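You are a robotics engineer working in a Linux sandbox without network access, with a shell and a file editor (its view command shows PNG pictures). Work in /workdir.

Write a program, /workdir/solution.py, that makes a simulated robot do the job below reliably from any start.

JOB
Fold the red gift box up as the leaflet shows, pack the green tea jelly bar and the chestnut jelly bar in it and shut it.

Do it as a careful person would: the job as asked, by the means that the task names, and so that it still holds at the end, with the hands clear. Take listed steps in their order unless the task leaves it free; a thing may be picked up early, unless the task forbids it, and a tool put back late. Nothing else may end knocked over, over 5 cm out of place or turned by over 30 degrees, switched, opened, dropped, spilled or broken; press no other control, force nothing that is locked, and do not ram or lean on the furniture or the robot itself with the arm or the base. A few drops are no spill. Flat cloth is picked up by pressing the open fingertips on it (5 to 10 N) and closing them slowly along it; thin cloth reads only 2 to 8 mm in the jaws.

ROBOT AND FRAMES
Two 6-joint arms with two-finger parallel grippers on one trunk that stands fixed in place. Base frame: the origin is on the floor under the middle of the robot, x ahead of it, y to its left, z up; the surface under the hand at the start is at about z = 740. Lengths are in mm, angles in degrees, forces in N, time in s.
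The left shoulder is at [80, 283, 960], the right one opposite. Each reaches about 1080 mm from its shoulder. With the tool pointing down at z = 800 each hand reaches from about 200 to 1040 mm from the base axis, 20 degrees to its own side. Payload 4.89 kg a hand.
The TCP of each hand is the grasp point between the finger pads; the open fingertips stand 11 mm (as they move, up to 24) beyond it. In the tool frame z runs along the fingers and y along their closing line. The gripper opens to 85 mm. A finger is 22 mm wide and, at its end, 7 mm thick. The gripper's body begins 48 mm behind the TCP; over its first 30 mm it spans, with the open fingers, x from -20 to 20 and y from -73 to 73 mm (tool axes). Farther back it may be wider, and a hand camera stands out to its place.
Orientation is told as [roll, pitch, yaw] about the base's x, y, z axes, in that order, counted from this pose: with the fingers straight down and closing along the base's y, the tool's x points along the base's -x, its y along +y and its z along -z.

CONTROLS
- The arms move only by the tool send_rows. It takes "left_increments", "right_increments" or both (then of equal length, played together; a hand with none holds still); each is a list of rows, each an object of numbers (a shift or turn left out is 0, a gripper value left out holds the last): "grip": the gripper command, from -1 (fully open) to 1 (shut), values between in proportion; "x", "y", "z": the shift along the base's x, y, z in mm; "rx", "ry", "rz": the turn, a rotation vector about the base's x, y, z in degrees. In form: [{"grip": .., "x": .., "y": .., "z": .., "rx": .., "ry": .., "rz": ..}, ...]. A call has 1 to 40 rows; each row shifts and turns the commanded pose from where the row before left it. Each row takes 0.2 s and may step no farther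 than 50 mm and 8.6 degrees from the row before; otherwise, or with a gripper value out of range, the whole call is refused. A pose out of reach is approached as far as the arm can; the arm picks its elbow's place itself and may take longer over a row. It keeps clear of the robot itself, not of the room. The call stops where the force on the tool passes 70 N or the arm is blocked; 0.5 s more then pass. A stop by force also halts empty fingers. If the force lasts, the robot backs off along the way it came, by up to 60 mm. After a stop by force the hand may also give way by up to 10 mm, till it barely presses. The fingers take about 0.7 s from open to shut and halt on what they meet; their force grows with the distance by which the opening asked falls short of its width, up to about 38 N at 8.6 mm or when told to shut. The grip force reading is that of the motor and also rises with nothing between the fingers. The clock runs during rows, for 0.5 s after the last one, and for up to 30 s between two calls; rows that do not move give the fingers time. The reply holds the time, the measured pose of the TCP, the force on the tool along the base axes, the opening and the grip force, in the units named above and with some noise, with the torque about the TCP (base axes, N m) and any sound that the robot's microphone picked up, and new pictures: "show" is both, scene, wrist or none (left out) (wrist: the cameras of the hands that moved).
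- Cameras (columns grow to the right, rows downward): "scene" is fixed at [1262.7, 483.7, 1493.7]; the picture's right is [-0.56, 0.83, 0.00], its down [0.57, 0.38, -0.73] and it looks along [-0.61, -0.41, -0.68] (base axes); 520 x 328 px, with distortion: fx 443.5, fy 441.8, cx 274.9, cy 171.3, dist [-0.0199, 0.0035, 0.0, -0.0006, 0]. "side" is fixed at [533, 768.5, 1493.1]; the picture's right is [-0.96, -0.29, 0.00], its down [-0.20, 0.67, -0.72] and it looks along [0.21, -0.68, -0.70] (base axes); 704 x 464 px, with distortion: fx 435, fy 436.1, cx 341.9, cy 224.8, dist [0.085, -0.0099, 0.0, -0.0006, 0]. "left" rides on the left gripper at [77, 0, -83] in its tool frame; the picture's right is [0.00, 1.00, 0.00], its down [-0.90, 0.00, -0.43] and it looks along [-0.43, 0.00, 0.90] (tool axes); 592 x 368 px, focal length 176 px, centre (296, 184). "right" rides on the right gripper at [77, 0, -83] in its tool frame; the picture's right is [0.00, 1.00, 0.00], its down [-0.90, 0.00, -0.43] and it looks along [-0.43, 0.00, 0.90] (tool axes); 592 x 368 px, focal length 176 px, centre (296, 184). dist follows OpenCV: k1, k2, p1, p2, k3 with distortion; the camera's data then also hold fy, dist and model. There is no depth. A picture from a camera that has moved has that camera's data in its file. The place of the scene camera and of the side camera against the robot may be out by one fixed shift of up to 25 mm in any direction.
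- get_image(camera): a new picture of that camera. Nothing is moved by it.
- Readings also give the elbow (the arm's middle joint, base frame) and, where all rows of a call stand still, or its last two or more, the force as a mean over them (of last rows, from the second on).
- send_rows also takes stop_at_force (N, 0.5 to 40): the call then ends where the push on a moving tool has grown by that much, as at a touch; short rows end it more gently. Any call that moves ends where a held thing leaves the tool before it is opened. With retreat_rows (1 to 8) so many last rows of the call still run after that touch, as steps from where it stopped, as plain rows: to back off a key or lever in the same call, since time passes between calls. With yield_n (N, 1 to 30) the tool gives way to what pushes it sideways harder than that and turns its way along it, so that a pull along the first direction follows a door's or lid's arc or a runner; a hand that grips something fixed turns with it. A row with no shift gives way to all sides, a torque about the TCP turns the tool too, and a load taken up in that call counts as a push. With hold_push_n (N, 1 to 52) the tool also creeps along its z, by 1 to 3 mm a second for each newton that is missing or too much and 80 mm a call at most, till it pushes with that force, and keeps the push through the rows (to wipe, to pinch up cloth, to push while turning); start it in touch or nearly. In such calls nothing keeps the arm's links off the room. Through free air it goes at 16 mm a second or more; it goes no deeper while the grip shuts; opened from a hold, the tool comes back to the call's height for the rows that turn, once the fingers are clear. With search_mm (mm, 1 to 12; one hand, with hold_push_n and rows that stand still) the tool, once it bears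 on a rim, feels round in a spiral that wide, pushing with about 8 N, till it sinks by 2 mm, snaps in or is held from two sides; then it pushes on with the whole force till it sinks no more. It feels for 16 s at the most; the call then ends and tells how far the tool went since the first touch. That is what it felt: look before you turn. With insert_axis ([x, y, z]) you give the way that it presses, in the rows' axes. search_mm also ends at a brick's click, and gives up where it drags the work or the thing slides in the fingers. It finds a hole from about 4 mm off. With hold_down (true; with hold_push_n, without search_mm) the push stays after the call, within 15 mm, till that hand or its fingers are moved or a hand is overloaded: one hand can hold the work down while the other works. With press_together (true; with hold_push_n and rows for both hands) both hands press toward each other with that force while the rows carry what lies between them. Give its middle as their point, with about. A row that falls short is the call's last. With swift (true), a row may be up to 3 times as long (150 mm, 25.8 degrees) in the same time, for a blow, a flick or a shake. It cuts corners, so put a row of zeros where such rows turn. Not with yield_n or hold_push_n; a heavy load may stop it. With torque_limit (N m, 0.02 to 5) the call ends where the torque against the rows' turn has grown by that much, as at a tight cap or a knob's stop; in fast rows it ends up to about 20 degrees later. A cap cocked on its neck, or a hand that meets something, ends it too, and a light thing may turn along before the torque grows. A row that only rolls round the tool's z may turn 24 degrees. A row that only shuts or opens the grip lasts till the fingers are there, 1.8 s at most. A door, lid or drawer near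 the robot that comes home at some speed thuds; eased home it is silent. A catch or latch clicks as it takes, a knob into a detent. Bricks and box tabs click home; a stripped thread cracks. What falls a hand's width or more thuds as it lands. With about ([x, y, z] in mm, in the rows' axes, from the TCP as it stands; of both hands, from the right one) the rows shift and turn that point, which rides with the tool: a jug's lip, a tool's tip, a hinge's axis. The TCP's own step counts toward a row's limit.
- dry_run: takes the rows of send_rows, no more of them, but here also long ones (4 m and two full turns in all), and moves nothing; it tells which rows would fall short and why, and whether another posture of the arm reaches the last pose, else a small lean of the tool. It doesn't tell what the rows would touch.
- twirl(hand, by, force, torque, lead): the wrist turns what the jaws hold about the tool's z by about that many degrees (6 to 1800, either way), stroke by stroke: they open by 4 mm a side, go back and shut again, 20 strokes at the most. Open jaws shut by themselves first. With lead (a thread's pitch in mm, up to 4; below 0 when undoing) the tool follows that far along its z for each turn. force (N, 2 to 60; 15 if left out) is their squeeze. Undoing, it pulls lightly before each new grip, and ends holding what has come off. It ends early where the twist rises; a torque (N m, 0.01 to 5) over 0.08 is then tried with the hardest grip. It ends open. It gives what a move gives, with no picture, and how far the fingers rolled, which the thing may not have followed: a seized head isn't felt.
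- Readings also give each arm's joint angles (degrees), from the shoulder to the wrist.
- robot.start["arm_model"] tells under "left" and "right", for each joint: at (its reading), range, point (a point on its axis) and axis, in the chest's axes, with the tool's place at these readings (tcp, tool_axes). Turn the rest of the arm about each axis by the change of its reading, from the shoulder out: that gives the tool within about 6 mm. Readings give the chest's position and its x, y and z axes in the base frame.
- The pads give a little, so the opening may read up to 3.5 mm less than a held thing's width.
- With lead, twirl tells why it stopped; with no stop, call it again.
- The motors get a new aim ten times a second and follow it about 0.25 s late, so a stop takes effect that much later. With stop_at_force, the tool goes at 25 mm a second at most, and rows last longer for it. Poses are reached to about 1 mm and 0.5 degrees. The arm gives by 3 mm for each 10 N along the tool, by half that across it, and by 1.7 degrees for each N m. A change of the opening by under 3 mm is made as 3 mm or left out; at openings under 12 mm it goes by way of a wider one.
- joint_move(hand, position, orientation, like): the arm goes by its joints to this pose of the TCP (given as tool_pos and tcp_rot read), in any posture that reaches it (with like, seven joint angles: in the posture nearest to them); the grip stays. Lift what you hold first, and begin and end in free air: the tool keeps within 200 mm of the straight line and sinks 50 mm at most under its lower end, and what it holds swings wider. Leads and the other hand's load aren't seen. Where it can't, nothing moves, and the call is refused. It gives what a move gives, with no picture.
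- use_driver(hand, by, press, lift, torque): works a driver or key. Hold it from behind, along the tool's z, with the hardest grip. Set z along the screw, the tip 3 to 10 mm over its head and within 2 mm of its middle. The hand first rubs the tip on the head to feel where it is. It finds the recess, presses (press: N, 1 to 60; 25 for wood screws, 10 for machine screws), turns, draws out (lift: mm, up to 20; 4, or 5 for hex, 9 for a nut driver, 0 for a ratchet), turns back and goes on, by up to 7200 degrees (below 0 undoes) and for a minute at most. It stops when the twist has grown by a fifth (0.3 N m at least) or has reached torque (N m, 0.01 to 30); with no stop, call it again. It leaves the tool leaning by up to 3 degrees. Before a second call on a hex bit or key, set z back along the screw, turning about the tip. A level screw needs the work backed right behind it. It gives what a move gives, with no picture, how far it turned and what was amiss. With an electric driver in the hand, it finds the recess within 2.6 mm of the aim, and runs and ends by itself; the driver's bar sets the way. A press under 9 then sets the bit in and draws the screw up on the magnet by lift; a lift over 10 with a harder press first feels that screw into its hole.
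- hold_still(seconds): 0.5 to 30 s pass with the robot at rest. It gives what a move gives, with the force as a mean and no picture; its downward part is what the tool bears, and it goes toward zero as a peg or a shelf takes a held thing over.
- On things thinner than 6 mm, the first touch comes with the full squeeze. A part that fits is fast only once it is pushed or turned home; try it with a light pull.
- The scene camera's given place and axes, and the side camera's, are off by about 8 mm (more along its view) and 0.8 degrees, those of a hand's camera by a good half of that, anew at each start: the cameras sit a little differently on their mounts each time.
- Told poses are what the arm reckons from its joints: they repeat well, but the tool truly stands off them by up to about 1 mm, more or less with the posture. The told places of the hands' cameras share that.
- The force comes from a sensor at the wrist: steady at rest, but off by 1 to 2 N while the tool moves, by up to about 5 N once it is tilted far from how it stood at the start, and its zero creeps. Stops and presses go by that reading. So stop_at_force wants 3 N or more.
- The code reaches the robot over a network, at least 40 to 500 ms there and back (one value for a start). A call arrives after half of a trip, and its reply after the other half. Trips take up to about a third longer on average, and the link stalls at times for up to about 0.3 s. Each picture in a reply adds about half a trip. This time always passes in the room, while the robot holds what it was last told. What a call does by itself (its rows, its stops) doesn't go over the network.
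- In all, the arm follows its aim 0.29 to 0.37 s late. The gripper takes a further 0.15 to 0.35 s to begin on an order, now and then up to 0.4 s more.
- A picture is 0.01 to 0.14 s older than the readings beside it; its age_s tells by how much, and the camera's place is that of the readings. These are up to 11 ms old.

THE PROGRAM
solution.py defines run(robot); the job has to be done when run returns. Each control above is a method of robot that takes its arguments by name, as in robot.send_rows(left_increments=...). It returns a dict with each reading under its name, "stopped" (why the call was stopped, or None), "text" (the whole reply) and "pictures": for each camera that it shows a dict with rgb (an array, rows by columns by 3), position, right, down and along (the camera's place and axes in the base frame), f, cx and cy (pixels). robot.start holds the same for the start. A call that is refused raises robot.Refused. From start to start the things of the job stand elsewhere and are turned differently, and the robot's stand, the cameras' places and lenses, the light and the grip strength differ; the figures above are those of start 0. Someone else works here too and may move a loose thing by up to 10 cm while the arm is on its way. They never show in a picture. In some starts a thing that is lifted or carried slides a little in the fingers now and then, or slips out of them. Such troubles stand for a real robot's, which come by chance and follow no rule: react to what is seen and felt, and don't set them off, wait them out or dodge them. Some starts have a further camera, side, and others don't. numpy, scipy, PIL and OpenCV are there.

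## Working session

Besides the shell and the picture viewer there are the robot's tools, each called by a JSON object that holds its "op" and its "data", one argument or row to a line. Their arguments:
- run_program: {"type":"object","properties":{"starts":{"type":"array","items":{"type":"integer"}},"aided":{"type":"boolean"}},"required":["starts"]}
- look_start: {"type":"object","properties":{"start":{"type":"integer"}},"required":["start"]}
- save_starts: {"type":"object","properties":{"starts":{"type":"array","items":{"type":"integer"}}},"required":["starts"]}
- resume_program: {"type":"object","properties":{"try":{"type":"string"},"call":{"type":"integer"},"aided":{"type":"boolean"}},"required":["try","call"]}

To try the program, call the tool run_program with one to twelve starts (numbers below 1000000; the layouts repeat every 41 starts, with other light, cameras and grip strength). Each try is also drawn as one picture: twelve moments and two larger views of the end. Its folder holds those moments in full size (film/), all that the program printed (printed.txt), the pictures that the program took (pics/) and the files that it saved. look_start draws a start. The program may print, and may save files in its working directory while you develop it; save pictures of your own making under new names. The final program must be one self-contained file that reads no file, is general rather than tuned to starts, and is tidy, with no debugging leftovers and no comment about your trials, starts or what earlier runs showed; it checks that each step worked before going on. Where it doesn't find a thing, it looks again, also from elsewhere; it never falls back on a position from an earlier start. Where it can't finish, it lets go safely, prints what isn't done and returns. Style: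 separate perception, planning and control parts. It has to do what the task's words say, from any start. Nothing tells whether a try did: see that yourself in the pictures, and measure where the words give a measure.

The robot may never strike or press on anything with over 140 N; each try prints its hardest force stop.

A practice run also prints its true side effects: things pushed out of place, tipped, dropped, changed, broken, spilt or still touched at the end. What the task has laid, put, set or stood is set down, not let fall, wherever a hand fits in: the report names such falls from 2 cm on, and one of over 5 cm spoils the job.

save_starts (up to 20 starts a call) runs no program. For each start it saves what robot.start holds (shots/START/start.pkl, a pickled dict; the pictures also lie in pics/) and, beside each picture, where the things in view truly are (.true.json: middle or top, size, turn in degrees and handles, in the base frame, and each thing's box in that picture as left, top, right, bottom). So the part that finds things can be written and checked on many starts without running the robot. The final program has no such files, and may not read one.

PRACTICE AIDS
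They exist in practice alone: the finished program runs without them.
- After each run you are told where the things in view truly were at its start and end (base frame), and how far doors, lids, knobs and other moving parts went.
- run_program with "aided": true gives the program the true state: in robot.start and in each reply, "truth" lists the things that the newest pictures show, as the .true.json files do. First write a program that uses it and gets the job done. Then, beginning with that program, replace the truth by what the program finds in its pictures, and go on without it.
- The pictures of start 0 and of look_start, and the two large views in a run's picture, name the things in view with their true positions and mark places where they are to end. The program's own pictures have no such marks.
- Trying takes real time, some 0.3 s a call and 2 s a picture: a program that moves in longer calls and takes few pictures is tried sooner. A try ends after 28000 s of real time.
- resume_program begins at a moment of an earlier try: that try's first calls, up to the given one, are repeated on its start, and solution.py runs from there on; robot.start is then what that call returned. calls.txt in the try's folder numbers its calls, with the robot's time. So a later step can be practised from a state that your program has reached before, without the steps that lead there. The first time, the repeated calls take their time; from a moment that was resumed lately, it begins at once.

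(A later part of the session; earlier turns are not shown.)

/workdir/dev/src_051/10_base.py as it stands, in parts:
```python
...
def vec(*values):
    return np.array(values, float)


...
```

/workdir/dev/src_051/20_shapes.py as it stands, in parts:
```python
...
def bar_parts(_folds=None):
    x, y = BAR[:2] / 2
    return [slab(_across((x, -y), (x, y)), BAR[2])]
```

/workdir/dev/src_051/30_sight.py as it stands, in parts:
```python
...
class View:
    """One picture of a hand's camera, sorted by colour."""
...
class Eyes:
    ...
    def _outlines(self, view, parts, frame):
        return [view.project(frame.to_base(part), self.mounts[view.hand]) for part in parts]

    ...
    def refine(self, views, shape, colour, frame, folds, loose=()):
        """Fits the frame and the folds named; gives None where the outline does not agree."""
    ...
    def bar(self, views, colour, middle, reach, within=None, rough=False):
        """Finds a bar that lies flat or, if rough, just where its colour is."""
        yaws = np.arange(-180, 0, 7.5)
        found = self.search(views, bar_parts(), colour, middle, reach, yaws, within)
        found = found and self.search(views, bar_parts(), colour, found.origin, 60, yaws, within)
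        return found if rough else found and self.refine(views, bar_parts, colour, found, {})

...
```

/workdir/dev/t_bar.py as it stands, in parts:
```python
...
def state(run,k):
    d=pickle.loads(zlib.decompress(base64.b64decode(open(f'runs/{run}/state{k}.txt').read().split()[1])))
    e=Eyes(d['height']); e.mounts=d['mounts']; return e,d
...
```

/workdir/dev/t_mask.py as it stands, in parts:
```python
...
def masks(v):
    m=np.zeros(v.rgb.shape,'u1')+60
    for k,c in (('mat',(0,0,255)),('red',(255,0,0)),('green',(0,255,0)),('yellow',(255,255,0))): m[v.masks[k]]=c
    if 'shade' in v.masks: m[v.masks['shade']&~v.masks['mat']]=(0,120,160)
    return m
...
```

```bash
cd /workdir; sed -n 1,290p src/60_job.py
```

```text
# ======================================================================================
# The job: each step is done, looked at, and done again if it did not work.
# ======================================================================================

TRIES = 3


class Job:
    def __init__(self, robot):
        self.hands, self.eyes = Hands(robot), Eyes(ROUGH_TABLE_HEIGHT)
        self.table = self.places = self.box = None
        self.folds, self.bars, self.askew = {}, {}, set()

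    def steps(self):
        return [
            ("find the box and the bars", self.survey),
            ("lay the blank square to the robot", self.lay_out),
            ("fold the left side up", lambda: self.fold_side(-1)),
            ("fold the right side up", lambda: self.fold_side(1)),
            ("fold the left ears in", lambda: self.fold_ears(-1)),
            ("fold the right ears in", lambda: self.fold_ears(1)),
            ("fold the front wall over and lock its tabs", self.fold_front),
            ("crease the left wing", lambda: self.fold_wing(-1)),
            ("crease the right wing", lambda: self.fold_wing(1)),
            ("crease the flap", self.fold_flap),
            ("fold the back wall up", self.fold_back),
            ("pack the " + BARS[-1][0], lambda: self.pack(-1)),
            ("pack the " + BARS[1][0], lambda: self.pack(-1, 1)),
            ("shut the lid", self.shut),
        ]

    # ---- looking

    def view_from(self, poses):
        paths = {HAND[side]: [pose] for side, pose in poses.items()}
        self.hands.move_both(paths, settle=True, exact=False)
        return self.hands.pictures(paths)

    def overview(self, x=None, y=220):
        x = self.table.near + 270 if x is None else x
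        return self.view_from({side: overview_pose(side, x, self.eyes.height, y) for side in HAND})

    def other_views(self):
        """Pictures of the whole table, from one place after another."""
        for ahead, y in ((270, 220), (170, 330), (380, 300)):
            yield self.overview(self.table.near + ahead, y)

    def find_anywhere(self, views, folds):
        middle = (700, 0) if self.table is None else (self.table.near + 280, 0)
        yaws = SQUARE + np.arange(-60, 61, 4) if folds else np.arange(-180, 180, 4)
        return self.eyes.search(views, box_parts(folds), "red", middle, 360, yaws)

    def look(self, sides=HAND, hoped=None, feared=None):
        """Finds the box anew; given the folds' angles that may have come about, it also sees what they are."""
        guesses = [{**self.folds, **angles} for angles in (hoped, feared) if angles] + [dict(self.folds)]

        def best(views, anywhere):
            fits = []
            for folds in guesses:
                start = self.find_anywhere(views, folds) if anywhere else self.box
                found = start and self.eyes.box(views, start, folds, list(hoped or ()))
                if found:
                    fits.append((self.eyes.agreement + 0.02 * (folds is guesses[0]), found, folds))
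            return max(fits, key=lambda fit: fit[0], default=None)

        middle = self.box.to_base((0, 20 if self.folds.get("back wall") else 55, 0))
        middle[0] = min(middle[0], self.places.tray.origin[0] + 100)
        fit = best(self.view_from({side: look_pose(side, middle) for side in sides}), False)
        if fit is None and len(sides) == 2:
            fit = next(filter(None, (best(views, True) for views in self.other_views())), None)
        if fit is None:
            raise Failed("the box is not to be seen as it should be")
        _, self.box, self.folds = fit

    def find_bar(self, side, views=None):
        """Finds a bar anywhere on the table; one whose shape does not fit from anywhere lies askew."""
        def seen_in(views, rough=False):
            return self.eyes.bar(views, BARS[side][1], (self.table.near + 320, -side * 200), 400,
                                 lambda points: self.table.room(points) > 10, rough)

        self.askew.discard(side)
        bar = views and seen_in(views) or next(filter(None, map(seen_in, self.other_views())), None)
        if bar is None:
            self.askew.add(side)
            bar = seen_in(self.overview(), rough=True)
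        if bar is None:
            raise Failed(f"the {BARS[side][0]} is not to be seen")
        self.bars[side] = bar

    def survey(self):
        """Maps the table, feels its height, and learns from the flat blank how the cameras sit."""
        hands, eyes = self.hands, self.eyes
        hands.move_both({hand: [(vec(*here[:2], eyes.height + 390), axes)] for hand, (here, axes) in hands.aim.items()})
        for stations in (((470, 220), (700, 220)), ((420, 330), (600, 150), (780, 300)), ((520, 160), (660, 360))):
            far = [view for x, y in stations for view in self.overview(x, y)]
            blank = self.find_anywhere(far, {})
            blank = blank and eyes.calibrate(far, blank)
            if not blank:
                continue
            self.table = eyes.table(far, blank)
            middle = blank.to_base((0, 55, 0))
            middle[:2] = min(middle[0], self.table.near + 300), np.clip(middle[1], -80, 80)
            near = self.view_from({side: look_pose(side, middle) for side in HAND})
            blank = eyes.calibrate(far + near, blank)
            if blank and self.feel_table(blank):
                self.box = eyes.calibrate(far + near, blank, felt=True)
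                if self.box:
                    self.table = eyes.table(far, self.box)
                    self.places = Places(self.table, eyes.height)
                    return
        raise Failed("the flat box is not to be seen")

    def feel_table(self, blank):
        """Touches the blank's floor; tells whether it was at about the height seen."""
        hands, eyes = self.hands, self.eyes
        spot = blank.origin
        side = -1 if spot[1] > 0 else 1
        above = [Frame(spot, SQUARE).pose((0, 0, z), outward(side), TIP, 0) for z in (120, 40)]
        hands.move_both({HAND[side]: above, HAND[-side]: [overview_pose(-side, 550, eyes.height, 420)]}, settle=True)
        hands.shift(HAND[side], -26 * UP, step=5.0, stop_at_force=4)
        met = hands.touch(HAND[side], -30 * UP)
        felt = hands.point(HAND[side], TIP)[2] - CARD
        hands.move(HAND[side], above[:1], settle=True)
        if met and abs(felt - eyes.height) < 14:
            eyes.height = felt
            return True
        return False

    # ---- trying again

    def back_off(self):
        """Sets down a bar that is held, loosens the jaws and takes both hands up."""
        hands, paths = self.hands, {}
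        for hand in HAND.values():
            hands.aim[hand] = hands.pose(hand)
            if self.holds_bar(hand):
                hands.shift(hand, -90 * UP, step=5, stop_at_force=4, exact=False)
            here, axes = hands.aim[hand]
            gap = hands.gap(hand) + (12 if hands.reply[hand + "_grip_force"] > 5 else 0)
            paths[hand] = [(here, axes, gap)] * 4 + [(vec(*here[:2], max(here[2], self.eyes.height + 190)), axes)]
        hands.move_both(paths, step=25, settle=True, exact=False)

    def until(self, done, action, check, tries=TRIES):
        for _ in range(tries):
            if done():
                return
            try:
                action()
            except Failed as trouble:
                print("Backing off:", trouble)
                self.back_off()
            check()
        if not done():
            raise Failed("it did not work in several tries")

    def fold(self, action, wanted, along=None, sprung=None):
        """Does a fold till it shows.

        wanted holds (least, expected, most) for each angle, along the angles that change with them,
        and sprung the angles to which the card goes back if it does not catch.
        """
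        def done():
            return all(least <= self.folds.get(name, 0) <= most for name, (least, _, most) in wanted.items())

        hoped = {**{name: angles[1] for name, angles in wanted.items()}, **(along or {})}
        self.until(done, action, lambda: self.look(hoped=hoped, feared=sprung))

    # ---- laying the blank out

    def lay_out(self):
        def in_the_way():
            frames = sweep(self.box, self.places.tray, self.table)
            return [side for side, bar in self.bars.items()
                    if leeway(bar.to_base(bar_parts()[0]), frames, self.places).min() < 12]

        def done():
            end = sweep(self.box, self.places.tray, self.table)[-1]
            return (abs(wrap(self.box.yaw - SQUARE)) < 4.5 and np.linalg.norm(self.box.origin - end.origin) < 25
                    and not in_the_way())

        def action():
            frames, blocking = sweep(self.box, self.places.tray, self.table), in_the_way()
            for side in blocking:
                self.park(side, parking_place(side, self.bars[side], frames, self.places, self.table))
            if not blocking:
                self.slide_blank(frames)

        def check():
            for views in self.other_views():
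                found = self.find_anywhere(views, {})
                found = found and self.eyes.box(views, found, {})
                if found:
                    self.box = found
                    for side in BARS:
                        self.find_bar(side, views)
                    return
            raise Failed("the flat box is not to be seen")

        check()
        self.until(done, action, check, tries=12)

    def slide_blank(self, frames):
        """Presses both hands' fingertips on the blank, which then slides over the mat with them."""
        hands, paths = self.hands, sweep_paths(frames)
        hands.move_both({hand: raised(path[:1], 170) for hand, path in paths.items()}, settle=True, exact=False)
        found = self.eyes.box(hands.pictures(paths), self.box, {})
        if found is None or np.linalg.norm(found.origin - self.box.origin) > 10:
            raise Failed("the blank is not where it was")
        hands.move_both({hand: raised(path[:1], 12) for hand, path in paths.items()})
        heights = dict.fromkeys(paths, -1.0)
        for _ in range(2):
            hands.move_both({hand: raised(path[:1], heights[hand]) for hand, path in paths.items()}, step=4, rest=2)
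            for hand in paths:
                heights[hand] += GIVE * (hands.force(hand)[2] - 13)
        if min(hands.force(hand)[2] for hand in paths) < 6:
            raise Failed("the fingers met no card")
        hands.move_both({hand: raised(path, heights[hand]) for hand, path in paths.items()}, step=30)
        hands.move_both({hand: raised(path[-1:], 120) for hand, path in paths.items()})

    # ---- bars

    def easier_place(self, side):
        return easier_place(side, self.bars[side], self.box, bool(self.folds), side in self.askew)

    def within_grasp(self, side):
        """Tells whether a bar can be gripped; if not, draws it to an easier place with the fingertips on its top."""
        hands, hand, start, goal = self.hands, HAND[side], self.bars[side].origin, self.easier_place(side)
        if goal is None:
            return True
        fence = fence_path(self.box, -side) if self.folds and in_box(self.bars[side], self.box) else None
        if fence:
            hands.move(HAND[-side], fence, step=25, rest=1)
        hands.move(hand, [reaching_pose(side, start + 190 * UP)], settle=True, exact=False)
        hands.move(hand, [reaching_pose(side, start + 70 * UP)], settle=True)
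        if hands.touch(hand, -52 * UP):
            hands.push(hand, -UP, 6, rest=4)
            here, axes = hands.aim[hand]
            hands.push(hand, -UP, 6, [(here + 1.1 * (goal - start), axes)], step=6)
        hands.shift(hand, 110 * UP, settle=True, exact=False)
        if fence:
            hands.move(HAND[-side], fence[::-1])
        return False

    def pick(self, side):
        """Grips a bar across its width, after a look from right above it; gives its frame as gripped."""
        hands, hand, (name, colour) = self.hands, HAND[side], BARS[side]
        bar, height = as_gripped(side, self.bars[side]), 70
        gap = 60 if self.folds and in_box(bar, self.box) else 72
        hands.move(hand, [bar_pose(bar, 170, 85)], exact=False)
        for _ in range(2 * TRIES):
            if self.easier_place(side) is not None:
                raise Failed(f"the fingers cannot get at the {name}")
            seen = self.eyes.bar(self.view_from({side: bar_pose(bar, height, gap)}), colour, bar.origin, 130)
            if seen is None:
                raise Failed(f"the {name} is not where it was")
            before, bar, self.bars[side] = bar, as_gripped(side, seen), seen
            moved = np.linalg.norm(bar.origin - before.origin) > 12
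            if height < 70 and not moved:
                break
            height = 70 if moved else 26
            if moved:
                hands.move(hand, [bar_pose(before, height, gap)])
        hands.move(hand, [bar_pose(bar, 26, gap)], rest=1)
        if hands.move(hand, [bar_pose(bar, 0)], step=5, stop_at_force=8):
            raise Failed(f"the fingers came down on something at the {name}")
        hands.move(hand, [bar_pose(bar, 0, 48)], rest=5)
        self.check_grip(hand)
        return bar

    def holds_bar(self, hand):
        return 48.5 < self.hands.gap(hand) < 57 and self.hands.reply[hand + "_grip_force"] > 5

    def check_grip(self, hand):
        if not self.holds_bar(hand):
            raise Failed("the bar is not in the jaws")

    def carry(self, hand, path, place):
        """Carries the bar to above a place and sets it down; if it cannot, brings it back out over the wall."""
        hands = self.hands
        try:
            hands.move(hand, path, step=30, rest=1, restarts=0)
            self.check_grip(hand)
            if hands.move(hand, [bar_pose(place, 10)], step=5, stop_at_force=5, restarts=0):
                self.check_grip(hand)
                if hands.aim[hand][0][2] > bar_pose(place, 18)[0][2]:
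                    raise Failed("the bar came down on something")
        except Failed:
            here, axes = hands.aim[hand]
```

```bash
cd /workdir; sed -n 290,540p src/60_job.py; cat src/70_run.py; cat dev/mk.sh dev/mkt.sh dev/dbg.py
```

```text
            here, axes = hands.aim[hand]
            if self.holds_bar(hand) and here[2] > bar_pose(place, 18)[0][2]:
                hands.move(hand, [(vec(*here[:2], path[-1][0][2]), axes), *path[-2:-4:-1]], step=30, restarts=0)
            raise
        self.set_down(hand, bar_pose(place, 0))

    def set_down(self, hand, pose):
        hands = self.hands
        hands.move(hand, [(pose[0] - 5 * UP, pose[1])], step=2, stop_at_force=3, restarts=0)
        hands.move(hand, [(*hands.aim[hand], 58)], rest=3)
        hands.shift(hand, 110 * UP, step=25, exact=False)

    def park(self, side, place):
        if self.within_grasp(side):
            bar = self.pick(side)
            self.carry(HAND[side], [bar_pose(bar, 12), bar_pose(place, 12)], place)

    def packed(self, side):
        """Tells whether a bar lies flat on the box's floor, clear of the flap and the wings."""
        corners = self.box.from_base(self.bars[side].to_base(bar_parts()[0]))
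        return (side not in self.askew and (side * corners[:, 0]).min() > 0
                and np.all(np.abs(corners[:, :2] - (0, 2)) < (80, 57)))

    def look_inside(self, sides):
        self.look()
        slot = bar_slot(self.box, sides[-1])
        self.hands.move(HAND[sides[-1]], [bar_pose(slot, 190, 85)])
        views = self.view_from({sides[-1]: bar_pose(slot, 130, 85)})
        for side in sides:
            self.find_bar(side, views)

    def pack(self, *sides):
        """Packs the last of these bars and sees to it that all of them lie in the box."""
        fallen = set()

        def amiss():
            return [side for side in sides if side in fallen or not self.packed(side)]

        def action():
            side = amiss()[0]
            self.look()
            if self.within_grasp(side):
                bar = self.pick(side)
                fallen.add(side)            # unless it is set down
                self.carry(HAND[side], carry_path(bar, self.box, side), bar_slot(self.box, side))
                fallen.discard(side)

        try:
            self.until(lambda: not amiss(), action, lambda: self.look_inside(sides), tries=9)
        except Failed:
            if not all(map(self.packed, sides)):
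                raise

    # ---- folding

    def hold(self, side, spot, place, lean=(0.36, 0)):
        """One hand presses the box down at a spot and slides it to its place; the other takes a last look."""
        hands, hand = self.hands, HAND[side]
        axes, spot = tool_axes(side * RIGHT, vec(side * lean[0], lean[1], 1)), vec(*spot, 0)
        hands.move(hand, [self.box.pose(spot + z * UP, axes, TIP, 0) for z in (140, 75)], rest=1)
        self.look([-side])
        hands.move(hand, [self.box.pose(spot + z * UP, axes, TIP) for z in (75, 13)])
        if not hands.touch(hand, -16 * UP, 4):
            raise Failed("the fingers met no card")
        way = self.slide(hand, place)
        hands.press(hand, 24)
        self.look([-side])
        if np.linalg.norm((self.box.from_base(hands.point(hand, TIP)) - spot)[:2]) > 12 + 0.5 * way:
            raise Failed("the box is not held where it should be")

    def slide(self, hand, place):
        """Slides the box to a place with the fingertips that touch it; tells how far that is."""
        hands, way = self.hands, (place.origin - self.box.origin) * (1, 1, 0)
        length = np.linalg.norm(way)
        if length > 6:
            hands.push(hand, -UP, 14, rest=4)
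            here, axes = hands.aim[hand]
            there = here + 1.25 * way       # the fingertips slip a little
            hands.move(hand, [(there + 1.5 * way / length, axes)] * 2 + [(there, axes)], step=15)
            self.box = Frame(self.box.origin + way, self.box.yaw)
        return length

    def let_go(self, side):
        self.hands.shift(HAND[side], 125 * UP)

    def flick(self, hand, panel, top=40):
        """Feels for the table and the panel's edge, then lifts the edge."""
        hands = self.hands

        def fingertip():
            return self.box.from_base(hands.point(hand, panel.lead)) - panel.edge

        def resistance():
            return (hands.force(hand) - free) @ self.box.axes @ panel.out

        hands.move(hand, [panel.at(5, panel.clear), panel.at(5, 7)], settle=True)
        free = hands.force(hand)
        on_table = hands.move(hand, [panel.at(5, -4)], step=2, stop_at_force=3)
        panel.edge[2] += fingertip()[2]     # lower than the card, where that stands out over the table's edge
        sink = 1.5 if on_table else 0
        for _ in range(2 * TRIES):
            for reach in (4, 7, 10):
                hands.move(hand, [panel.at(5, -sink)] * (reach == 4) + [panel.at(-reach, -sink)], step=4, rest=1)
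                if resistance() > 7:
                    break
            else:
                raise Failed("the fingers met no edge")
            panel.edge += (fingertip() @ panel.out + 0.6) * panel.out
            hands.move(hand, panel.flick(top))
            lifted = resistance() > 1.5
            hands.move(hand, [panel.at(8, panel.depth * sin(top)), panel.at(8, 6)], settle=True)
            if lifted:
                return
        raise Failed("the edge did not come up")

    def raise_panel(self, side, name, panel, peak):
        if self.folds.get(name, 0) < 10:
            self.flick(HAND[side], panel)
        else:
            self.hands.move(HAND[side], [panel.at(8, panel.clear), panel.at(8, 6)], settle=True)
        self.hands.move(HAND[side], panel.fold(peak))
        self.let_go(-side)

    def fold_side(self, side):
        name = HAND[side] + " side"

        def action():
            self.hold(-side, (-side * 25, 0), self.places.tray)
            self.raise_panel(side, name, Panel(self.box, (side * 143, 0), side * RIGHT, 52), 180)
        self.fold(action, {name: (75, 86, 100)}, {f"{HAND[side]} {end} ear": -38 for end in ("front", "back")})

    def fold_ears(self, side):
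        ears = {1: HAND[side] + " back ear", -1: HAND[side] + " front ear"}

        def action():
            self.hold(-side, (-side * 25, 0), self.box)
            for end, name in ears.items():
                if self.folds[name] < 80:
                    self.hands.move(HAND[side], ear_path(self.box, side, end, 86))
            self.let_go(-side)
        self.fold(action, {name: (80, 92, 106) for name in ears.values()}, {HAND[side] + " side": 86})

    def fold_front(self):
        hands = self.hands

        def action():
            self.hold(-1, (0, 45), self.places.tray, lean=(0.3, 0.27))
            wall, top, inner = (self.folds.get(name, 0) for name in ("front wall", "wall top", "inner wall"))
            panel = Panel(self.box, (0, -172), -BACK, 53)
            hands.move("right", [self.box.pose((70, -160, 110), panel.axes, TIP)])
            if wall + top + inner < 10:
                self.flick("right", panel, top=50)
                self.box = Frame(self.box.to_base((0, panel.edge[1] + 172, 0)), self.box.yaw)
            box = self.box
            if wall + top + inner < 115:
                hands.move("right", [panel.at(8, 6)] + front_path(box))
                hands.move("right", straddle_path(box, [(-73, -28, 52)]), step=6)
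            else:
                hands.move("right", creased_front_path(box, wall), step=25)
            hands.move("right", straddle_path(box, [(-65.5, -27, 45), (-65.5, -35, 35)]), step=6)
            here, axes = hands.aim["left"]
            hands.move("left", [(here + 95 * UP, axes), ridge_pose(box, 125, -100)], settle=True)
            hands.move("right", straddle_path(box, [(-65.5, -44, 28), (-65.5, -52, 23), (-65.5, -58, 21)]), step=6)
            hands.move("left", [ridge_pose(box, 75), ridge_pose(box, 61)], settle=True)
            self.lock_tabs(box)
            hands.move("left", [ridge_pose(box, 75), ridge_pose(box, 140, -120)])
            hands.move("right", straddle_path(box, [(-75, -45, 21), (-75, -45, 21), (-75, -45, 120)]))

        self.fold(action, {"front wall": (84, 90, 96), "wall top": (60, 87, 115), "inner wall": (70, 92, 120)},
                  {f"{hand} side": 89 for hand in HAND.values()}, {"front wall": 51, "wall top": 38, "inner wall": 72})
        self.folds.update({f"{hand} front ear": 90 for hand in HAND.values()})

    def lock_tabs(self, box):
        """Presses the wall down while the jaws narrow it, till the tabs click into the floor."""
        hands, heard = self.hands, self.hands.clicks
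        for loose, tight in ((7.5, 4.4), (6.0, 2.5), (9.0, 5.5)):
            for gap, heights in ((loose, (50, 47, 45)), (tight, (44, 42, 40))):
                hands.move("right", [(*hands.aim["right"], gap)], rest=2)
                for height in heights:
                    hands.move("left", [ridge_pose(box, height)], step=4, rest=1)
                    if hands.clicks >= heard + 2:
                        return
                    if hands.force("left")[2] > 32:
                        break
            hands.move("left", [ridge_pose(box, 60)], step=6)
            hands.move("right", [(*hands.aim["right"], 14)], rest=2)

    def fold_wing(self, side):
        name = HAND[side] + " wing"

        def action():
            self.hold(-side, (-side * 25, 180), self.places.lid)
            self.raise_panel(side, name, Panel(self.box, (side * 133.5, 194), side * RIGHT, 46), 180)
        self.fold(action, {name: (80, 92, 105)})

    def fold_flap(self):
        def action():
            self.hold(-1, (-25, 180), self.places.lid)
            panel = Panel(self.box, (20, 283.5), BACK, 44.8)
            self.hands.move("right", [self.box.pose((110, 265, 105), panel.axes, TIP)])
            self.raise_panel(1, "flap", panel, 120)
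            self.hands.shift("right", self.box.axes @ vec(100, -30, 60))
        self.fold(action, {"flap": (45, 62, 90)})

    def fold_back(self):
        hands = self.hands

        def action():
            self.hold(-1, (-25, 0), self.places.lid, lean=(0.36, -0.2))
            box, start = self.box, self.folds.get("back wall", 0)
            hands.move("right", [wing_pose(box, start, 26, 110), wing_pose(box, start, 26, 50)], settle=True)
            hands.move("right", [wing_pose(box, start, gap) for gap in (26, 12, 0)], step=20, rest=3)
            hands.move("right", [wing_pose(box, wall, 0) for wall in (*np.arange(start, 90, 5), *range(90, 44, -5))]
                       + [wing_pose(box, 45, 24)] * 4 + [wing_pose(box, 45, 24, 70)], settle=True)
            hands.shift("right", box.axes @ vec(60, -40, 30))
            self.slide("left", self.places.shut)
            self.let_go(-1)
        self.fold(action, {"back wall": (22, 35, 75)}, {"lid": 0})

    def shut(self):
        hands = self.hands

        def action():
            if self.folds["lid"] > 20 and self.folds["back wall"] < 65:     # it has sprung open again
                self.look_inside((-1, 1))
                self.pack(-1, 1)
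            self.look()
            box = self.box
            beside, over = lid_paths(box, self.folds["back wall"], self.folds["lid"])
            hands.move_both({"right": beside, "left": [stop_pose(box, 25, 150), stop_pose(box, 15)]}, settle=True)
            hands.move("left", [stop_pose(box)], step=8)
            hands.move("right", over, step=20)
            hands.move("left", [stop_pose(box, 45, 35), stop_pose(box, 50, 160), tuck_pose(box, 60, 50, off=45),
                                tuck_pose(box, 60, 50, off=12)], settle=True)
            hands.move("left", [tuck_pose(box, 60, flap) for flap in range(50, 117, 11)])
            stages = [(62, 116, 30), (64, 116, 30), (67, 116, 30), (70, 116, 30), (73, 114, 24), (76, 108, 18)]
            hands.move_both({"right": [lid_pose(box, 90, stage[0]) for stage in stages],
                             "left": [tuck_pose(box, *stage) for stage in stages]})
            hands.move("left", [tuck_pose(box, 76, 108, 18, off=15), tuck_pose(box, 60, 50, off=50)])
            hands.move("right", [lid_pose(box, 90, lid) for lid in (80, 84, 88, 91)], step=3, rest=1, stop_at_force=8)
            hands.shift("right", 90 * UP, step=15)

        self.fold(action, {"back wall": (84, 89, 95), "lid": (85, 91, 98), "flap": (75, 88, 105)},
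                  sprung={"back wall": 48, "lid": 34, "flap": 48})
        self.overview()


def run(robot):
    job = Job(robot)
    steps = job.steps()
    for index, (what, step) in enumerate(steps):
        try:
            step()
        except (Failed, robot.Refused) as trouble:
            print(f"Could not {what}: {trouble}.")
            print("Not done:", "; ".join(name for name, _ in steps[index:]) + ".")
            try:
                job.back_off()
            except (Failed, robot.Refused) as trouble:
                print("The hands are not clear:", trouble)
            return
    print("The box is folded, both bars are in it and the lid is shut.")
#!/bin/bash
# mk.sh [last]  |  mk.sh RUN first [last]
cd /workdir
if [ $# -ge 2 ]; then read n st < runs/$1/state$2.txt; echo "resume $1 at call $n"
printf 'def run(robot):\n    dev_run(robot,"%s",%s,%s,%s)\n' "$st" $2 ${3:-99} $n | dev/build.sh
else printf 'def run(robot):\n    dev_run(robot,last=%s)\n' ${1:-99} | dev/build.sh; fi
#!/bin/bash
# mkt.sh RUN state < test source (defines test(job))
cd /workdir; read n st < runs/$1/state$2.txt; echo "resume $1 at call $n"
(cat -; printf '\ndef run(robot):\n    dev_run(robot,"%s",call=%s,test=test)\n' "$st" $n) | dev/build.sh


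# ---- development only
import pickle,zlib,base64,time
np.set_printoptions(suppress=True,precision=1,linewidth=200)
SH={'left front ear':'LF','right front ear':'RF','left back ear':'LB','right back ear':'RB','left side':'LS','right side':'RS','front wall':'FW','wall top':'WT','inner wall':'IW','back wall':'BW','lid':'LID','flap':'FL','left wing':'LW','right wing':'RW'}
TRUTH={}
LOG=open('log.txt','w')
def take(r):
    t=r.get('truth') or []
    if isinstance(t,dict): t=t.get('things',[])
    for x in t: TRUTH[x['name'].replace('red gift box ','').replace('lid wing','wing').replace('lid flap','flap')]=x
class Spy:
    def __init__(s,robot,n=0): s.r=robot; s.start=robot.start; s.Refused=robot.Refused; s.n=n; s.t=0; take(robot.start)
    def __getattr__(s,name):
        f=getattr(s.r,name)
        def call(**kw):
            r=f(**kw); s.n+=1; take(r); s.t=r.get('clock',s.t)
            if name=='send_rows':
                line=f"{s.n} t={r['clock']}"
                for h in ('left','right'):
                    if h+'_increments' in kw: line+=f" {h[0]}[{len(kw[h+'_increments'])}] {r[h+'_tool_pos']} F{r[h+'_wrist_force']} g{r[h+'_finger_gap']}/{r[h+'_grip_force']}"
                    else: line+=f" ({h[0]} F{r[h+'_wrist_force']})"
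                extra=[l for l in r['text'].split('\n') if not l.startswith(('left_','right_','clock','chest','truth')) and 'joints allow' not in l and l.strip()]
                LOG.write(line+' '+' | '.join(extra)[:260].replace('the force on the tool changed by as much as was asked; the commanded pose now lies on the row\'s line, as far along as the tool got','F')+'\n'); LOG.flush()
                if s.watch: s.show()
            else:
                LOG.write(f"{s.n} {name} {kw if len(str(kw))<80 else ''}\n")
                if name=='get_image': s.pic[kw['camera']]=(s.n,r['pictures'][kw['camera']])
            return r
        return call
    pic={}; watch=None
    def show(s):
        TRUTH.clear()
        for c in s.watch: r=s.r.get_image(camera=c); s.n+=1; take(r)
        b=TRUTH.get('red gift box')
        LOG.write('     T '+' '.join(f"{v}={TRUTH[k]['now']:.0f}" for k,v in SH.items() if k in TRUTH and abs(TRUTH[k]['now'])>1.5)+(f" {b['centre']} {b['yaw']}" if b else '')+f" gaps {r.get('left_finger_gap')} {r.get('right_finger_gap')}\n")
def dev_run(robot,state=None,first=0,last=99,call=0,test=None):
    spy=Spy(robot,call); job=Job(spy)
    if state:
        d=pickle.loads(zlib.decompress(base64.b64decode(state)))
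        job.eyes.height,job.eyes.mounts,job.folds=d['height'],d['mounts'],d['folds']
        job.box=Frame(*d['box']); job.bars={k:Frame(*v) for k,v in d['bars'].items()}
        job.table=Table(d['corner'],d['free']); job.places=Places(job.table,job.eyes.height)
    box0,bar0=job.eyes.box,job.eyes.bar
    def box(views,frame,folds,unsure=()):
        before=dict(folds); r=box0(views,frame,folds,unsure); b=TRUTH.get('red gift box')
        pickle.dump(dict(pics={v.hand:spy.pic[v.hand][1] for v in views},frame=(frame.origin,frame.yaw),folds=before,unsure=list(unsure),height=job.eyes.height,mounts=job.eyes.mounts,truth=dict(TRUTH)),open(f'look{spy.n:03d}.pkl','wb'))
        line=f"  look{spy.n} "+('none' if r is None else f"{r.origin[:2]} {r.yaw:.1f} a={job.eyes.agreement:.2f}")
        if r and b: line+=f" err{r.origin[:2]-b['centre'][:2]} {wrap(r.yaw-b['yaw']):.1f}"
        line+=' '+' '.join(f"{SH[k]}={folds.get(k,0):.0f}"+(f"/{TRUTH[k]['now']:.0f}" if k in TRUTH else '') for k in unsure)
        LOG.write(line+'\n'); return r
    def bar(views,colour,*a,**k):
        r=bar0(views,colour,*a,**k); b=TRUTH.get({c:n for n,c in BARS.values()}[colour])
        LOG.write(f"  bar{spy.n} {colour} "+('none' if r is None else f"{r.origin[:2]} {r.yaw:.1f} a={job.eyes.agreement:.2f}")+(f" err{r.origin[:2]-b['centre'][:2]} {wrap(r.yaw-b['yaw'],180):.1f}" if r and b else '')+'\n'); return r
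    job.eyes.box,job.eyes.bar=box,bar
    job.spy=spy
    if test and not test(job): LOG.close(); return
    for i,(what,step) in enumerate(job.steps()):
        if not first<=i<=last: continue
        LOG.write(f"== {i} {what} after call {spy.n} t={spy.t}\n")
        if i:
            d=dict(height=job.eyes.height,mounts=job.eyes.mounts,folds=job.folds,box=(job.box.origin,job.box.yaw),bars={k:(v.origin,v.yaw) for k,v in job.bars.items()},corner=job.table.corner,free=job.table.clearance>0)
            open(f'state{i}.txt','w').write(f"{spy.n} "+base64.b64encode(zlib.compress(pickle.dumps(d))).decode())
        try: step()
        except Failed as e:
            print('FAILED',i,what,e,'call',spy.n); LOG.write(f'FAILED {e}\n'); break
        if i==0: LOG.write(f"  height {job.eyes.height:.1f} near {job.table.near} places {job.places.tray.origin} {job.places.lid.origin} {job.places.shut.origin} {job.eyes.mounts}\n")
    LOG.close()
```

```bash
cd /workdir; grep -v get_image runs/056_start15/log.txt | sed -n 1,45p | cut -c1-260; cat runs/056_start15/printed.txt | head -30; cat dev/t_bar.py; cat dev/t_table.py | head -30
```

```text
== 0 find the box and the bars after call 0 t=0
1 t=1.3 l[3] [655.7, 256.0, 1129.7] F[0.5, 0.9, -0.2] g85.2/0.1 r[3] [662.0, -371.0, 1130.4] F[0.0, 0.3, -0.6] g85.2/0.1 
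2 t=3.6 l[8] [469.9, 220.1, 1129.6] F[0.7, 1.1, -0.4] g85.2/0.0 r[8] [470.1, -220.1, 1130.0] F[0.2, 0.0, 0.1] g85.2/0.1 
5 t=6.2 l[8] [700.7, 220.0, 1130.6] F[0.9, -0.3, 0.4] g85.2/0.1 r[8] [699.7, -219.6, 1130.3] F[0.2, 0.1, 0.4] g85.2/0.1 
8 t=11.3 l[14] [513.1, 41.9, 975.4] F[0.2, -0.2, 0.2] g0.0/24.4 r[14] [513.6, -202.0, 975.9] F[-0.9, 0.3, -0.2] g0.0/22.6 
11 t=15.3 l[14] [550.3, 420.5, 1130.3] F[0.9, 0.0, -0.6] g85.2/0.1 r[14] [561.7, -85.7, 804.2] F[-0.5, 0.0, 0.1] g0.0/22.1 
12 t=17.2 (l F[1.0, 0.2, -0.7]) r[6] [561.9, -85.8, 778.5] F[0.2, 0.2, 0.5] g0.0/23.3 
13 t=19.5 (l F[1.1, 0.3, -0.4]) r[15] [562.0, -85.7, 765.6] F[0.4, -0.1, 1.0] g0.0/20.0 stopped in row 8 (right hand): F
14 t=21.2 (l F[1.2, 0.6, 0.0]) r[5] [560.0, -86.2, 884.8] F[0.3, 0.3, -0.5] g0.0/22.8 
  height 740.1 near 304.0 places [558.    0.  740.1] [491.    0.  740.1] [560.    0.  740.1] {'left': array([ 1.7,  0.4, -1.9, -0. ,  0.6, -0.1]), 'right': array([ 3.3, -3.5, -2.2,  0.3,  0.6,  0.1])}
== 1 lay the blank square to the robot after call 14 t=21.2
15 t=24.8 l[13] [573.6, 219.7, 1130.6] F[1.5, 1.3, 0.1] g85.2/0.0 r[13] [574.6, -220.3, 1130.1] F[-0.5, 0.0, -0.7] g85.2/0.1 
  look17 [561.1 -86. ] 115.4 a=1.00 err[0.1 2. ] 0.4 
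  bar17 green [750.2 272.6] -109.7 a=0.92 err[1.2 3.6] 0.3
  bar17 yellow [ 703.3 -337.3] -134.6 a=0.88 err[1.3 0.7] -0.6
18 t=27.9 (l F[1.1, 0.7, 0.2]) r[6] [702.9, -337.2, 938.4] F[-0.3, 0.4, 0.1] g85.2/0.1 
19 t=29.6 (l F[0.6, 0.9, 1.1]) r[5] [703.0, -337.6, 838.7] F[0.1, 0.2, 0.0] g72.4/0.1 
  bar20 yellow [ 703.  -339.2] -133.5 a=0.84 err[ 1.  -1.2] 0.5
21 t=31.1 (l F[1.4, 0.4, 0.4]) r[3] [703.5, -339.2, 794.5] F[0.0, 0.1, 0.2] g72.4/0.1 
  bar22 yellow none
23 t=34.4 l[12] [573.5, 219.7, 1130.6] F[1.8, 0.4, 0.1] g85.2/0.1 r[12] [703.1, -339.3, 930.3] F[0.4, 0.2, -0.3] g72.4/0.0 
24 t=36.7 l[8] [574.3, 220.4, 1130.5] F[1.2, 0.6, -0.2] g85.2/0.1 r[8] [574.0, -219.4, 1129.9] F[-0.1, -0.1, 0.1] g85.2/0.1 
  look26 [561.5 -85.8] 115.4 a=1.00 err[0.5 2.2] 0.4 
  bar26 green [750.9 272.8] -109.7 a=0.92 err[1.9 3.8] 0.3
  bar26 yellow [ 703.5 -337. ] -134.5 a=0.90 err[1.5 1. ] -0.5
27 t=39.7 (l F[0.6, 1.1, -0.4]) r[6] [704.2, -337.2, 938.3] F[-0.2, 0.2, 0.2] g85.2/0.3 
28 t=41.4 (l F[0.6, 0.3, 0.0]) r[5] [703.6, -336.6, 838.8] F[0.3, 0.1, -0.1] g72.4/0.0 
  bar29 yellow [ 702.9 -339. ] -133.5 a=0.84 err[ 0.9 -1. ] 0.5
30 t=42.9 (l F[0.9, 0.3, 0.2]) r[3] [703.3, -339.6, 794.7] F[0.3, 0.1, -0.2] g72.4/0.1 
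  bar31 yellow none
32 t=46.2 l[12] [574.3, 220.4, 1130.5] F[0.9, 0.5, 0.7] g85.2/0.0 r[12] [703.2, -339.7, 930.2] F[0.1, 0.2, -0.3] g72.4/0.0 
33 t=48.5 l[8] [573.7, 219.6, 1129.5] F[0.9, 0.6, -0.1] g85.2/0.1 r[8] [574.1, -220.4, 1130.2] F[0.4, 0.0, -0.5] g85.2/0.0 
  look35 [561.4 -85.7] 115.4 a=1.00 err[0.4 2.3] 0.4 
  bar35 green [750.6 273. ] -109.5 a=0.92 err[1.6 4. ] 0.5
  bar35 yellow [ 703.5 -337. ] -134.5 a=0.90 err[1.5 1. ] -0.5
36 t=51.6 (l F[1.0, 0.1, 0.0]) r[6] [704.1, -336.6, 938.5] F[0.2, -0.3, -0.1] g85.2/0.0 
37 t=53.3 (l F[0.9, 0.7, 0.0]) r[5] [703.6, -335.7, 838.4] F[0.1, 0.0, 0.0] g72.4/0.0 
  bar38 yellow [ 702.7 -339. ] -133.5 a=0.84 err[ 0.7 -1. ] 0.5
39 t=54.8 (l F[1.7, 0.2, 0.3]) r[3] [703.0, -339.4, 795.2] F[0.2, 0.1, -0.5] g72.4/0.0 
  bar40 yellow none
41 t=58.1 l[12] [573.7, 219.6, 1129.5] F[1.1, 0.7, 0.3] g85.2/0.1 r[12] [702.7, -339.4, 930.3] F[0.4, 0.4, -0.6] g72.4/0.1 
42 t=60.4 l[8] [574.1, 220.6, 1130.4] F[0.9, 1.2, 0.5] g85.2/0.0 r[8] [573.8, -220.2, 1129.6] F[0.4, -0.5, -0.4] g85.2/0.0 
  look44 [561.1 -85.9] 115.4 a=1.00 err[0.1 2.1] 0.4 
  bar44 green [750.4 272.7] -109.9 a=0.92 err[1.4 3.7] 0.1
  bar44 yellow [ 703.2 -337.1] -134.3 a=0.86 err[1.2 0.9] -0.3
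Backing off: the chestnut jelly bar is not where it was
Backing off: the chestnut jelly bar is not where it was
Backing off: the chestnut jelly bar is not where it was
Backing off: the chestnut jelly bar is not where it was
Backing off: the chestnut jelly bar is not where it was
Backing off: the chestnut jelly bar is not where it was
Backing off: the chestnut jelly bar is not where it was
Backing off: the chestnut jelly bar is not where it was
Backing off: the chestnut jelly bar is not where it was
Backing off: the chestnut jelly bar is not where it was
Backing off: the chestnut jelly bar is not where it was
Backing off: the chestnut jelly bar is not where it was
FAILED 1 lay the blank square to the robot it did not work in several tries call 125
import sys,pickle,glob,json,zlib,base64; from PIL import Image
exec(''.join(open(f).read() for f in sorted(glob.glob('src/[1-4]*.py'))))
np.set_printoptions(suppress=True,precision=1,linewidth=200)
def pics(run):
    out=[]
    for f in sorted(glob.glob(f'runs/{run}/pics/*_*.json')):
        if 'true' in f or 'scene' in f or 'side' in f: continue
        p=json.load(open(f)); p['rgb']=np.array(Image.open(f[:-4]+'png').convert('RGB')); p['name']=f; out.append(p)
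    return out
def state(run,k):
    d=pickle.loads(zlib.decompress(base64.b64decode(open(f'runs/{run}/state{k}.txt').read().split()[1])))
    e=Eyes(d['height']); e.mounts=d['mounts']; return e,d
if __name__=='__main__':
    ims=[]
    for run in sys.argv[1:]:
        e,d=state(run,11); box=Frame(*d['box']); n=0
        for p in pics(run):
            if abs(p['position'][2]-981)<3 and np.linalg.norm(box.from_base(p['position'])[:2]-(0,-77))<60:
                hand='left' if 'left' in p['name'] else 'right'; v=View(hand,p); line=p['name']; im=p['rgb'].copy()
                for s,(nm,c) in BARS.items():
                    r=e.bar([v],c,bar_slot(box,s).origin,400,None,True); e.agreement=0
                    if r:
                        f=e.refine([v],bar_parts,c,r,{}); line+=f" | {c} {box.from_base(r.origin)[:2]} {r.yaw} -> {box.from_base(f.origin)[:2] if f else None} a={e.agreement:.2f}"
                        cv2.polylines(im,[cv2.convexHull(e._outlines(v,bar_parts(),f or r)[0].astype(np.int32))],True,(255,255,255))
                print(line); n+=1
                m=np.stack([v.masks['red']|v.masks['yellow'],v.masks['green']|v.masks['yellow'],v.masks['mat']],-1)*255+v.masks['hand'][...,None]*~v.masks['red'][...,None]*90
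                if n==2: ims.append(np.hstack([im[20:260,146:446],np.clip(m,0,255).astype(np.uint8)[20:260,146:446]]))
                if n==2: break
    Image.fromarray(np.vstack(ims)).resize((1200,480*len(ims))).save('/tmp/tb.png')
import sys,glob,json,os
from PIL import Image
exec(''.join(open(f).read() for f in sorted(glob.glob('src/[1-4]*.py'))))
np.set_printoptions(suppress=True,precision=0,linewidth=200)
def load(p):
    d=json.load(open(p[:-4]+'.json')); d['rgb']=np.array(Image.open(p).convert('RGB')); return View('left' if 'left' in p else 'right',d)
tiles=[]
for run in sys.argv[1:]:
    ps=[p for p in sorted(glob.glob(run+'/pics/*.png')) if not os.path.basename(p).startswith('000') and ('left' in p or 'right' in p)][:6]
    vs=[load(p) for p in ps]; far=vs[:4]; e=Eyes(740.)
    b=e.search(far,box_parts({}),'red',(700,0),360,np.arange(-180,180,4)); b=e.calibrate(far,b); b=e.calibrate(vs,b); e.height=740.; b=e.calibrate(vs,b,True)
    t=e.table(far,b); P=Places(t,740.); fr=sweep(b,P.tray,t)
    print(run[5:],'near',t.near,'tray',P.tray.origin[:2],'lid',P.lid.origin[0],'shut',P.shut.origin[0],'end',sweep(P.tray,P.tray,t)[-1].origin[:2],'far',t.far(np.arange(-240,241,40)))
    im=np.dstack([(t.clearance>0)*200]*3).astype(np.uint8)
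    for f,c in ((b,(255,0,0)),(P.tray,(0,160,0))):
        cv2.polylines(im,[((f.to_base(blank_rim())-t.corner)[:,1::-1]/CELL).astype(np.int32)],True,c)
    tiles.append(im[::-1,::-1][60:320])
while len(tiles)%4: tiles.append(tiles[0]*0)
Image.fromarray(np.vstack([np.hstack(tiles[i:i+4]) for i in range(0,len(tiles),4)])).save('/tmp/tables.png')
```

```bash
cd /workdir; python3 -c "
from PIL import Image
a=[Image.open(f'runs/056_start15/pics/{n}_right.png').convert('RGB') for n in ('024','027')]
im=Image.new('RGB',(592*2,368*4))
for i,x in enumerate(a): im.paste(x.resize((592*2,368*2),Image.LANCZOS),(0,368*2*i))
im.save('/tmp/a.png')"
```

```text
(no output)
```

View /tmp/a.png

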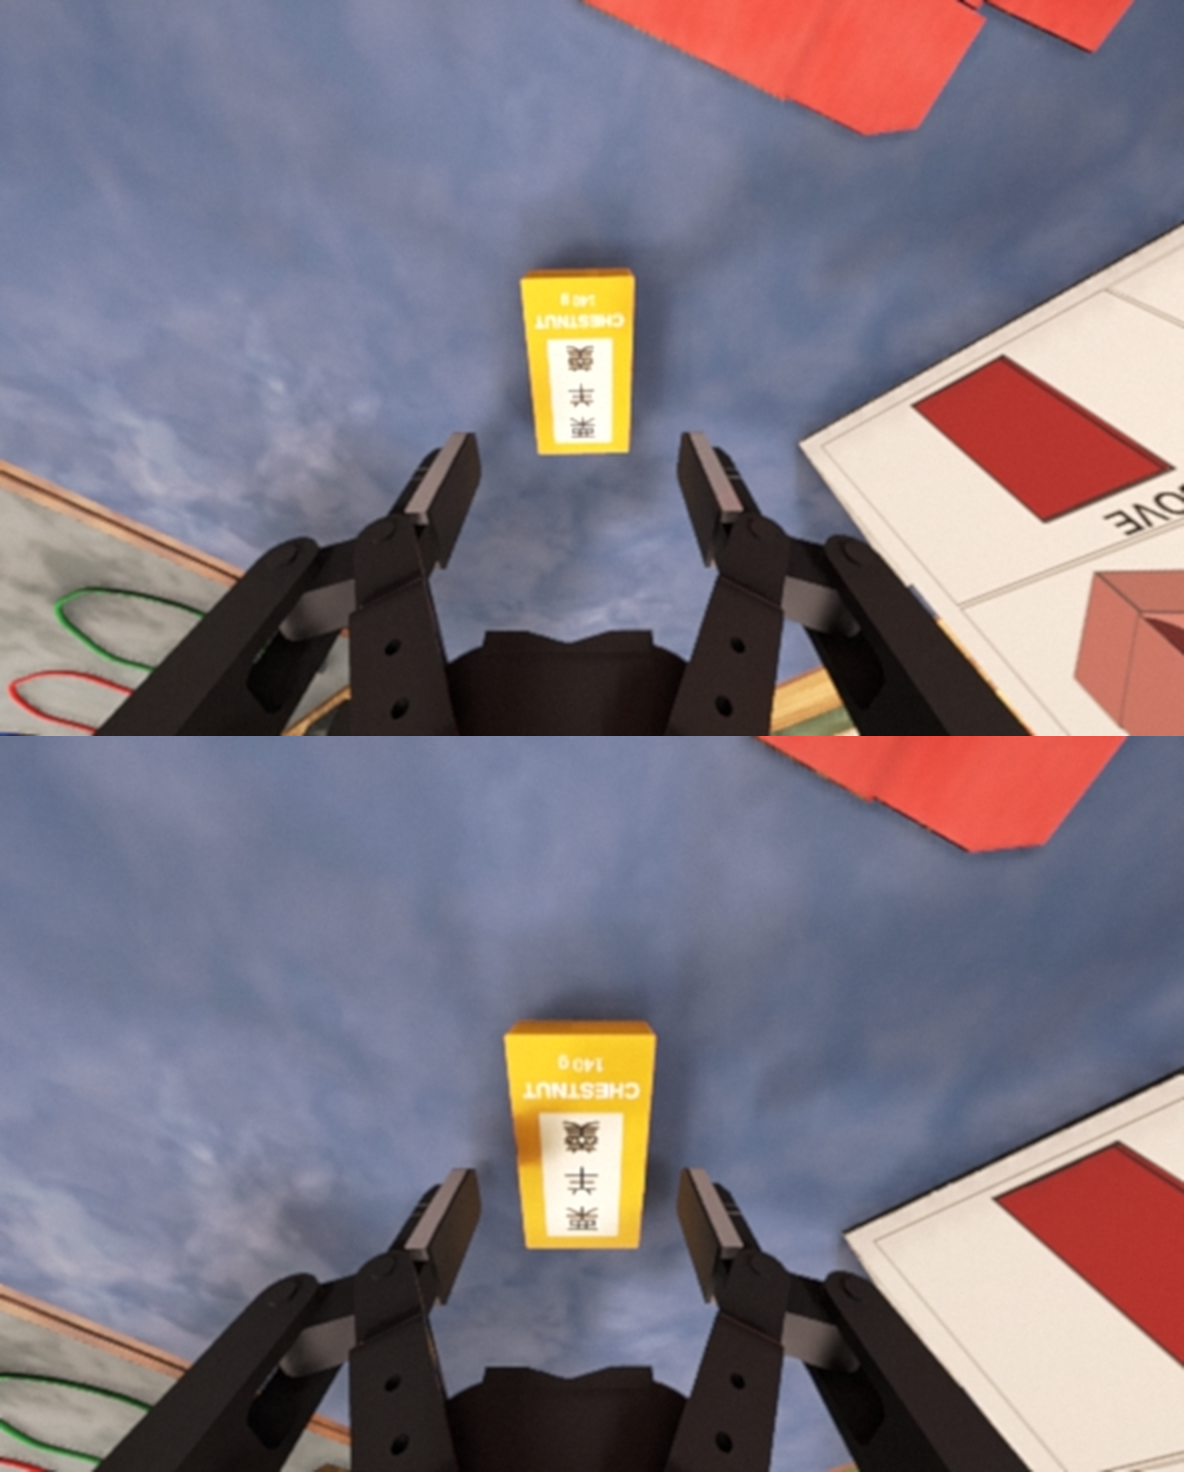

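```bash
cd /workdir; cat > dev/t_one.py <<'EOF'
import sys; sys.argv=sys.argv[:1]+sys.argv[1:]
args=sys.argv[1:]; __name__='x'
exec(open('dev/t_bar.py').read())
def load(p):
    d=json.load(open(p[:-4]+'.json')); d['rgb']=np.array(Image.open(p).convert('RGB')); return View('left' if 'left' in p else 'right',d)
run,pic,colour=args[:3]; mid=vec(*map(float,args[3:5]))
e,d=state(run,1); v=load(f'runs/{run}/pics/{pic}.png')
r=e.bar([v],colour,mid,130,None,True); print('rough',r.origin,r.yaw)
f=e.refine([v],bar_parts,colour,r,{}); print(f and (f.origin,f.yaw), e.agreement)
im=v.rgb.astype(np.uint8).copy()
cv2.polylines(im,[cv2.convexHull(e._outlines(v,bar_parts(),f or r)[0].astype(np.int32))],True,(255,255,255))
m=np.stack([v.masks['red']|v.masks['yellow'],v.masks['green']|v.masks['yellow'],v.masks['mat']],-1)*255+v.masks['hand'][...,None]*~v.masks['red'][...,None]*90
Image.fromarray(np.hstack([im[40:340,146:446],np.clip(m,0,255).astype(np.uint8)[40:340,146:446]])).resize((1200,600)).save('/tmp/a.png')
EOF
python3 dev/t_one.py 056_start15 027_right yellow 703 -339
```

```text
rough [ 703.  -339.   740.1] -135.0
None 0.5126050420168067
```

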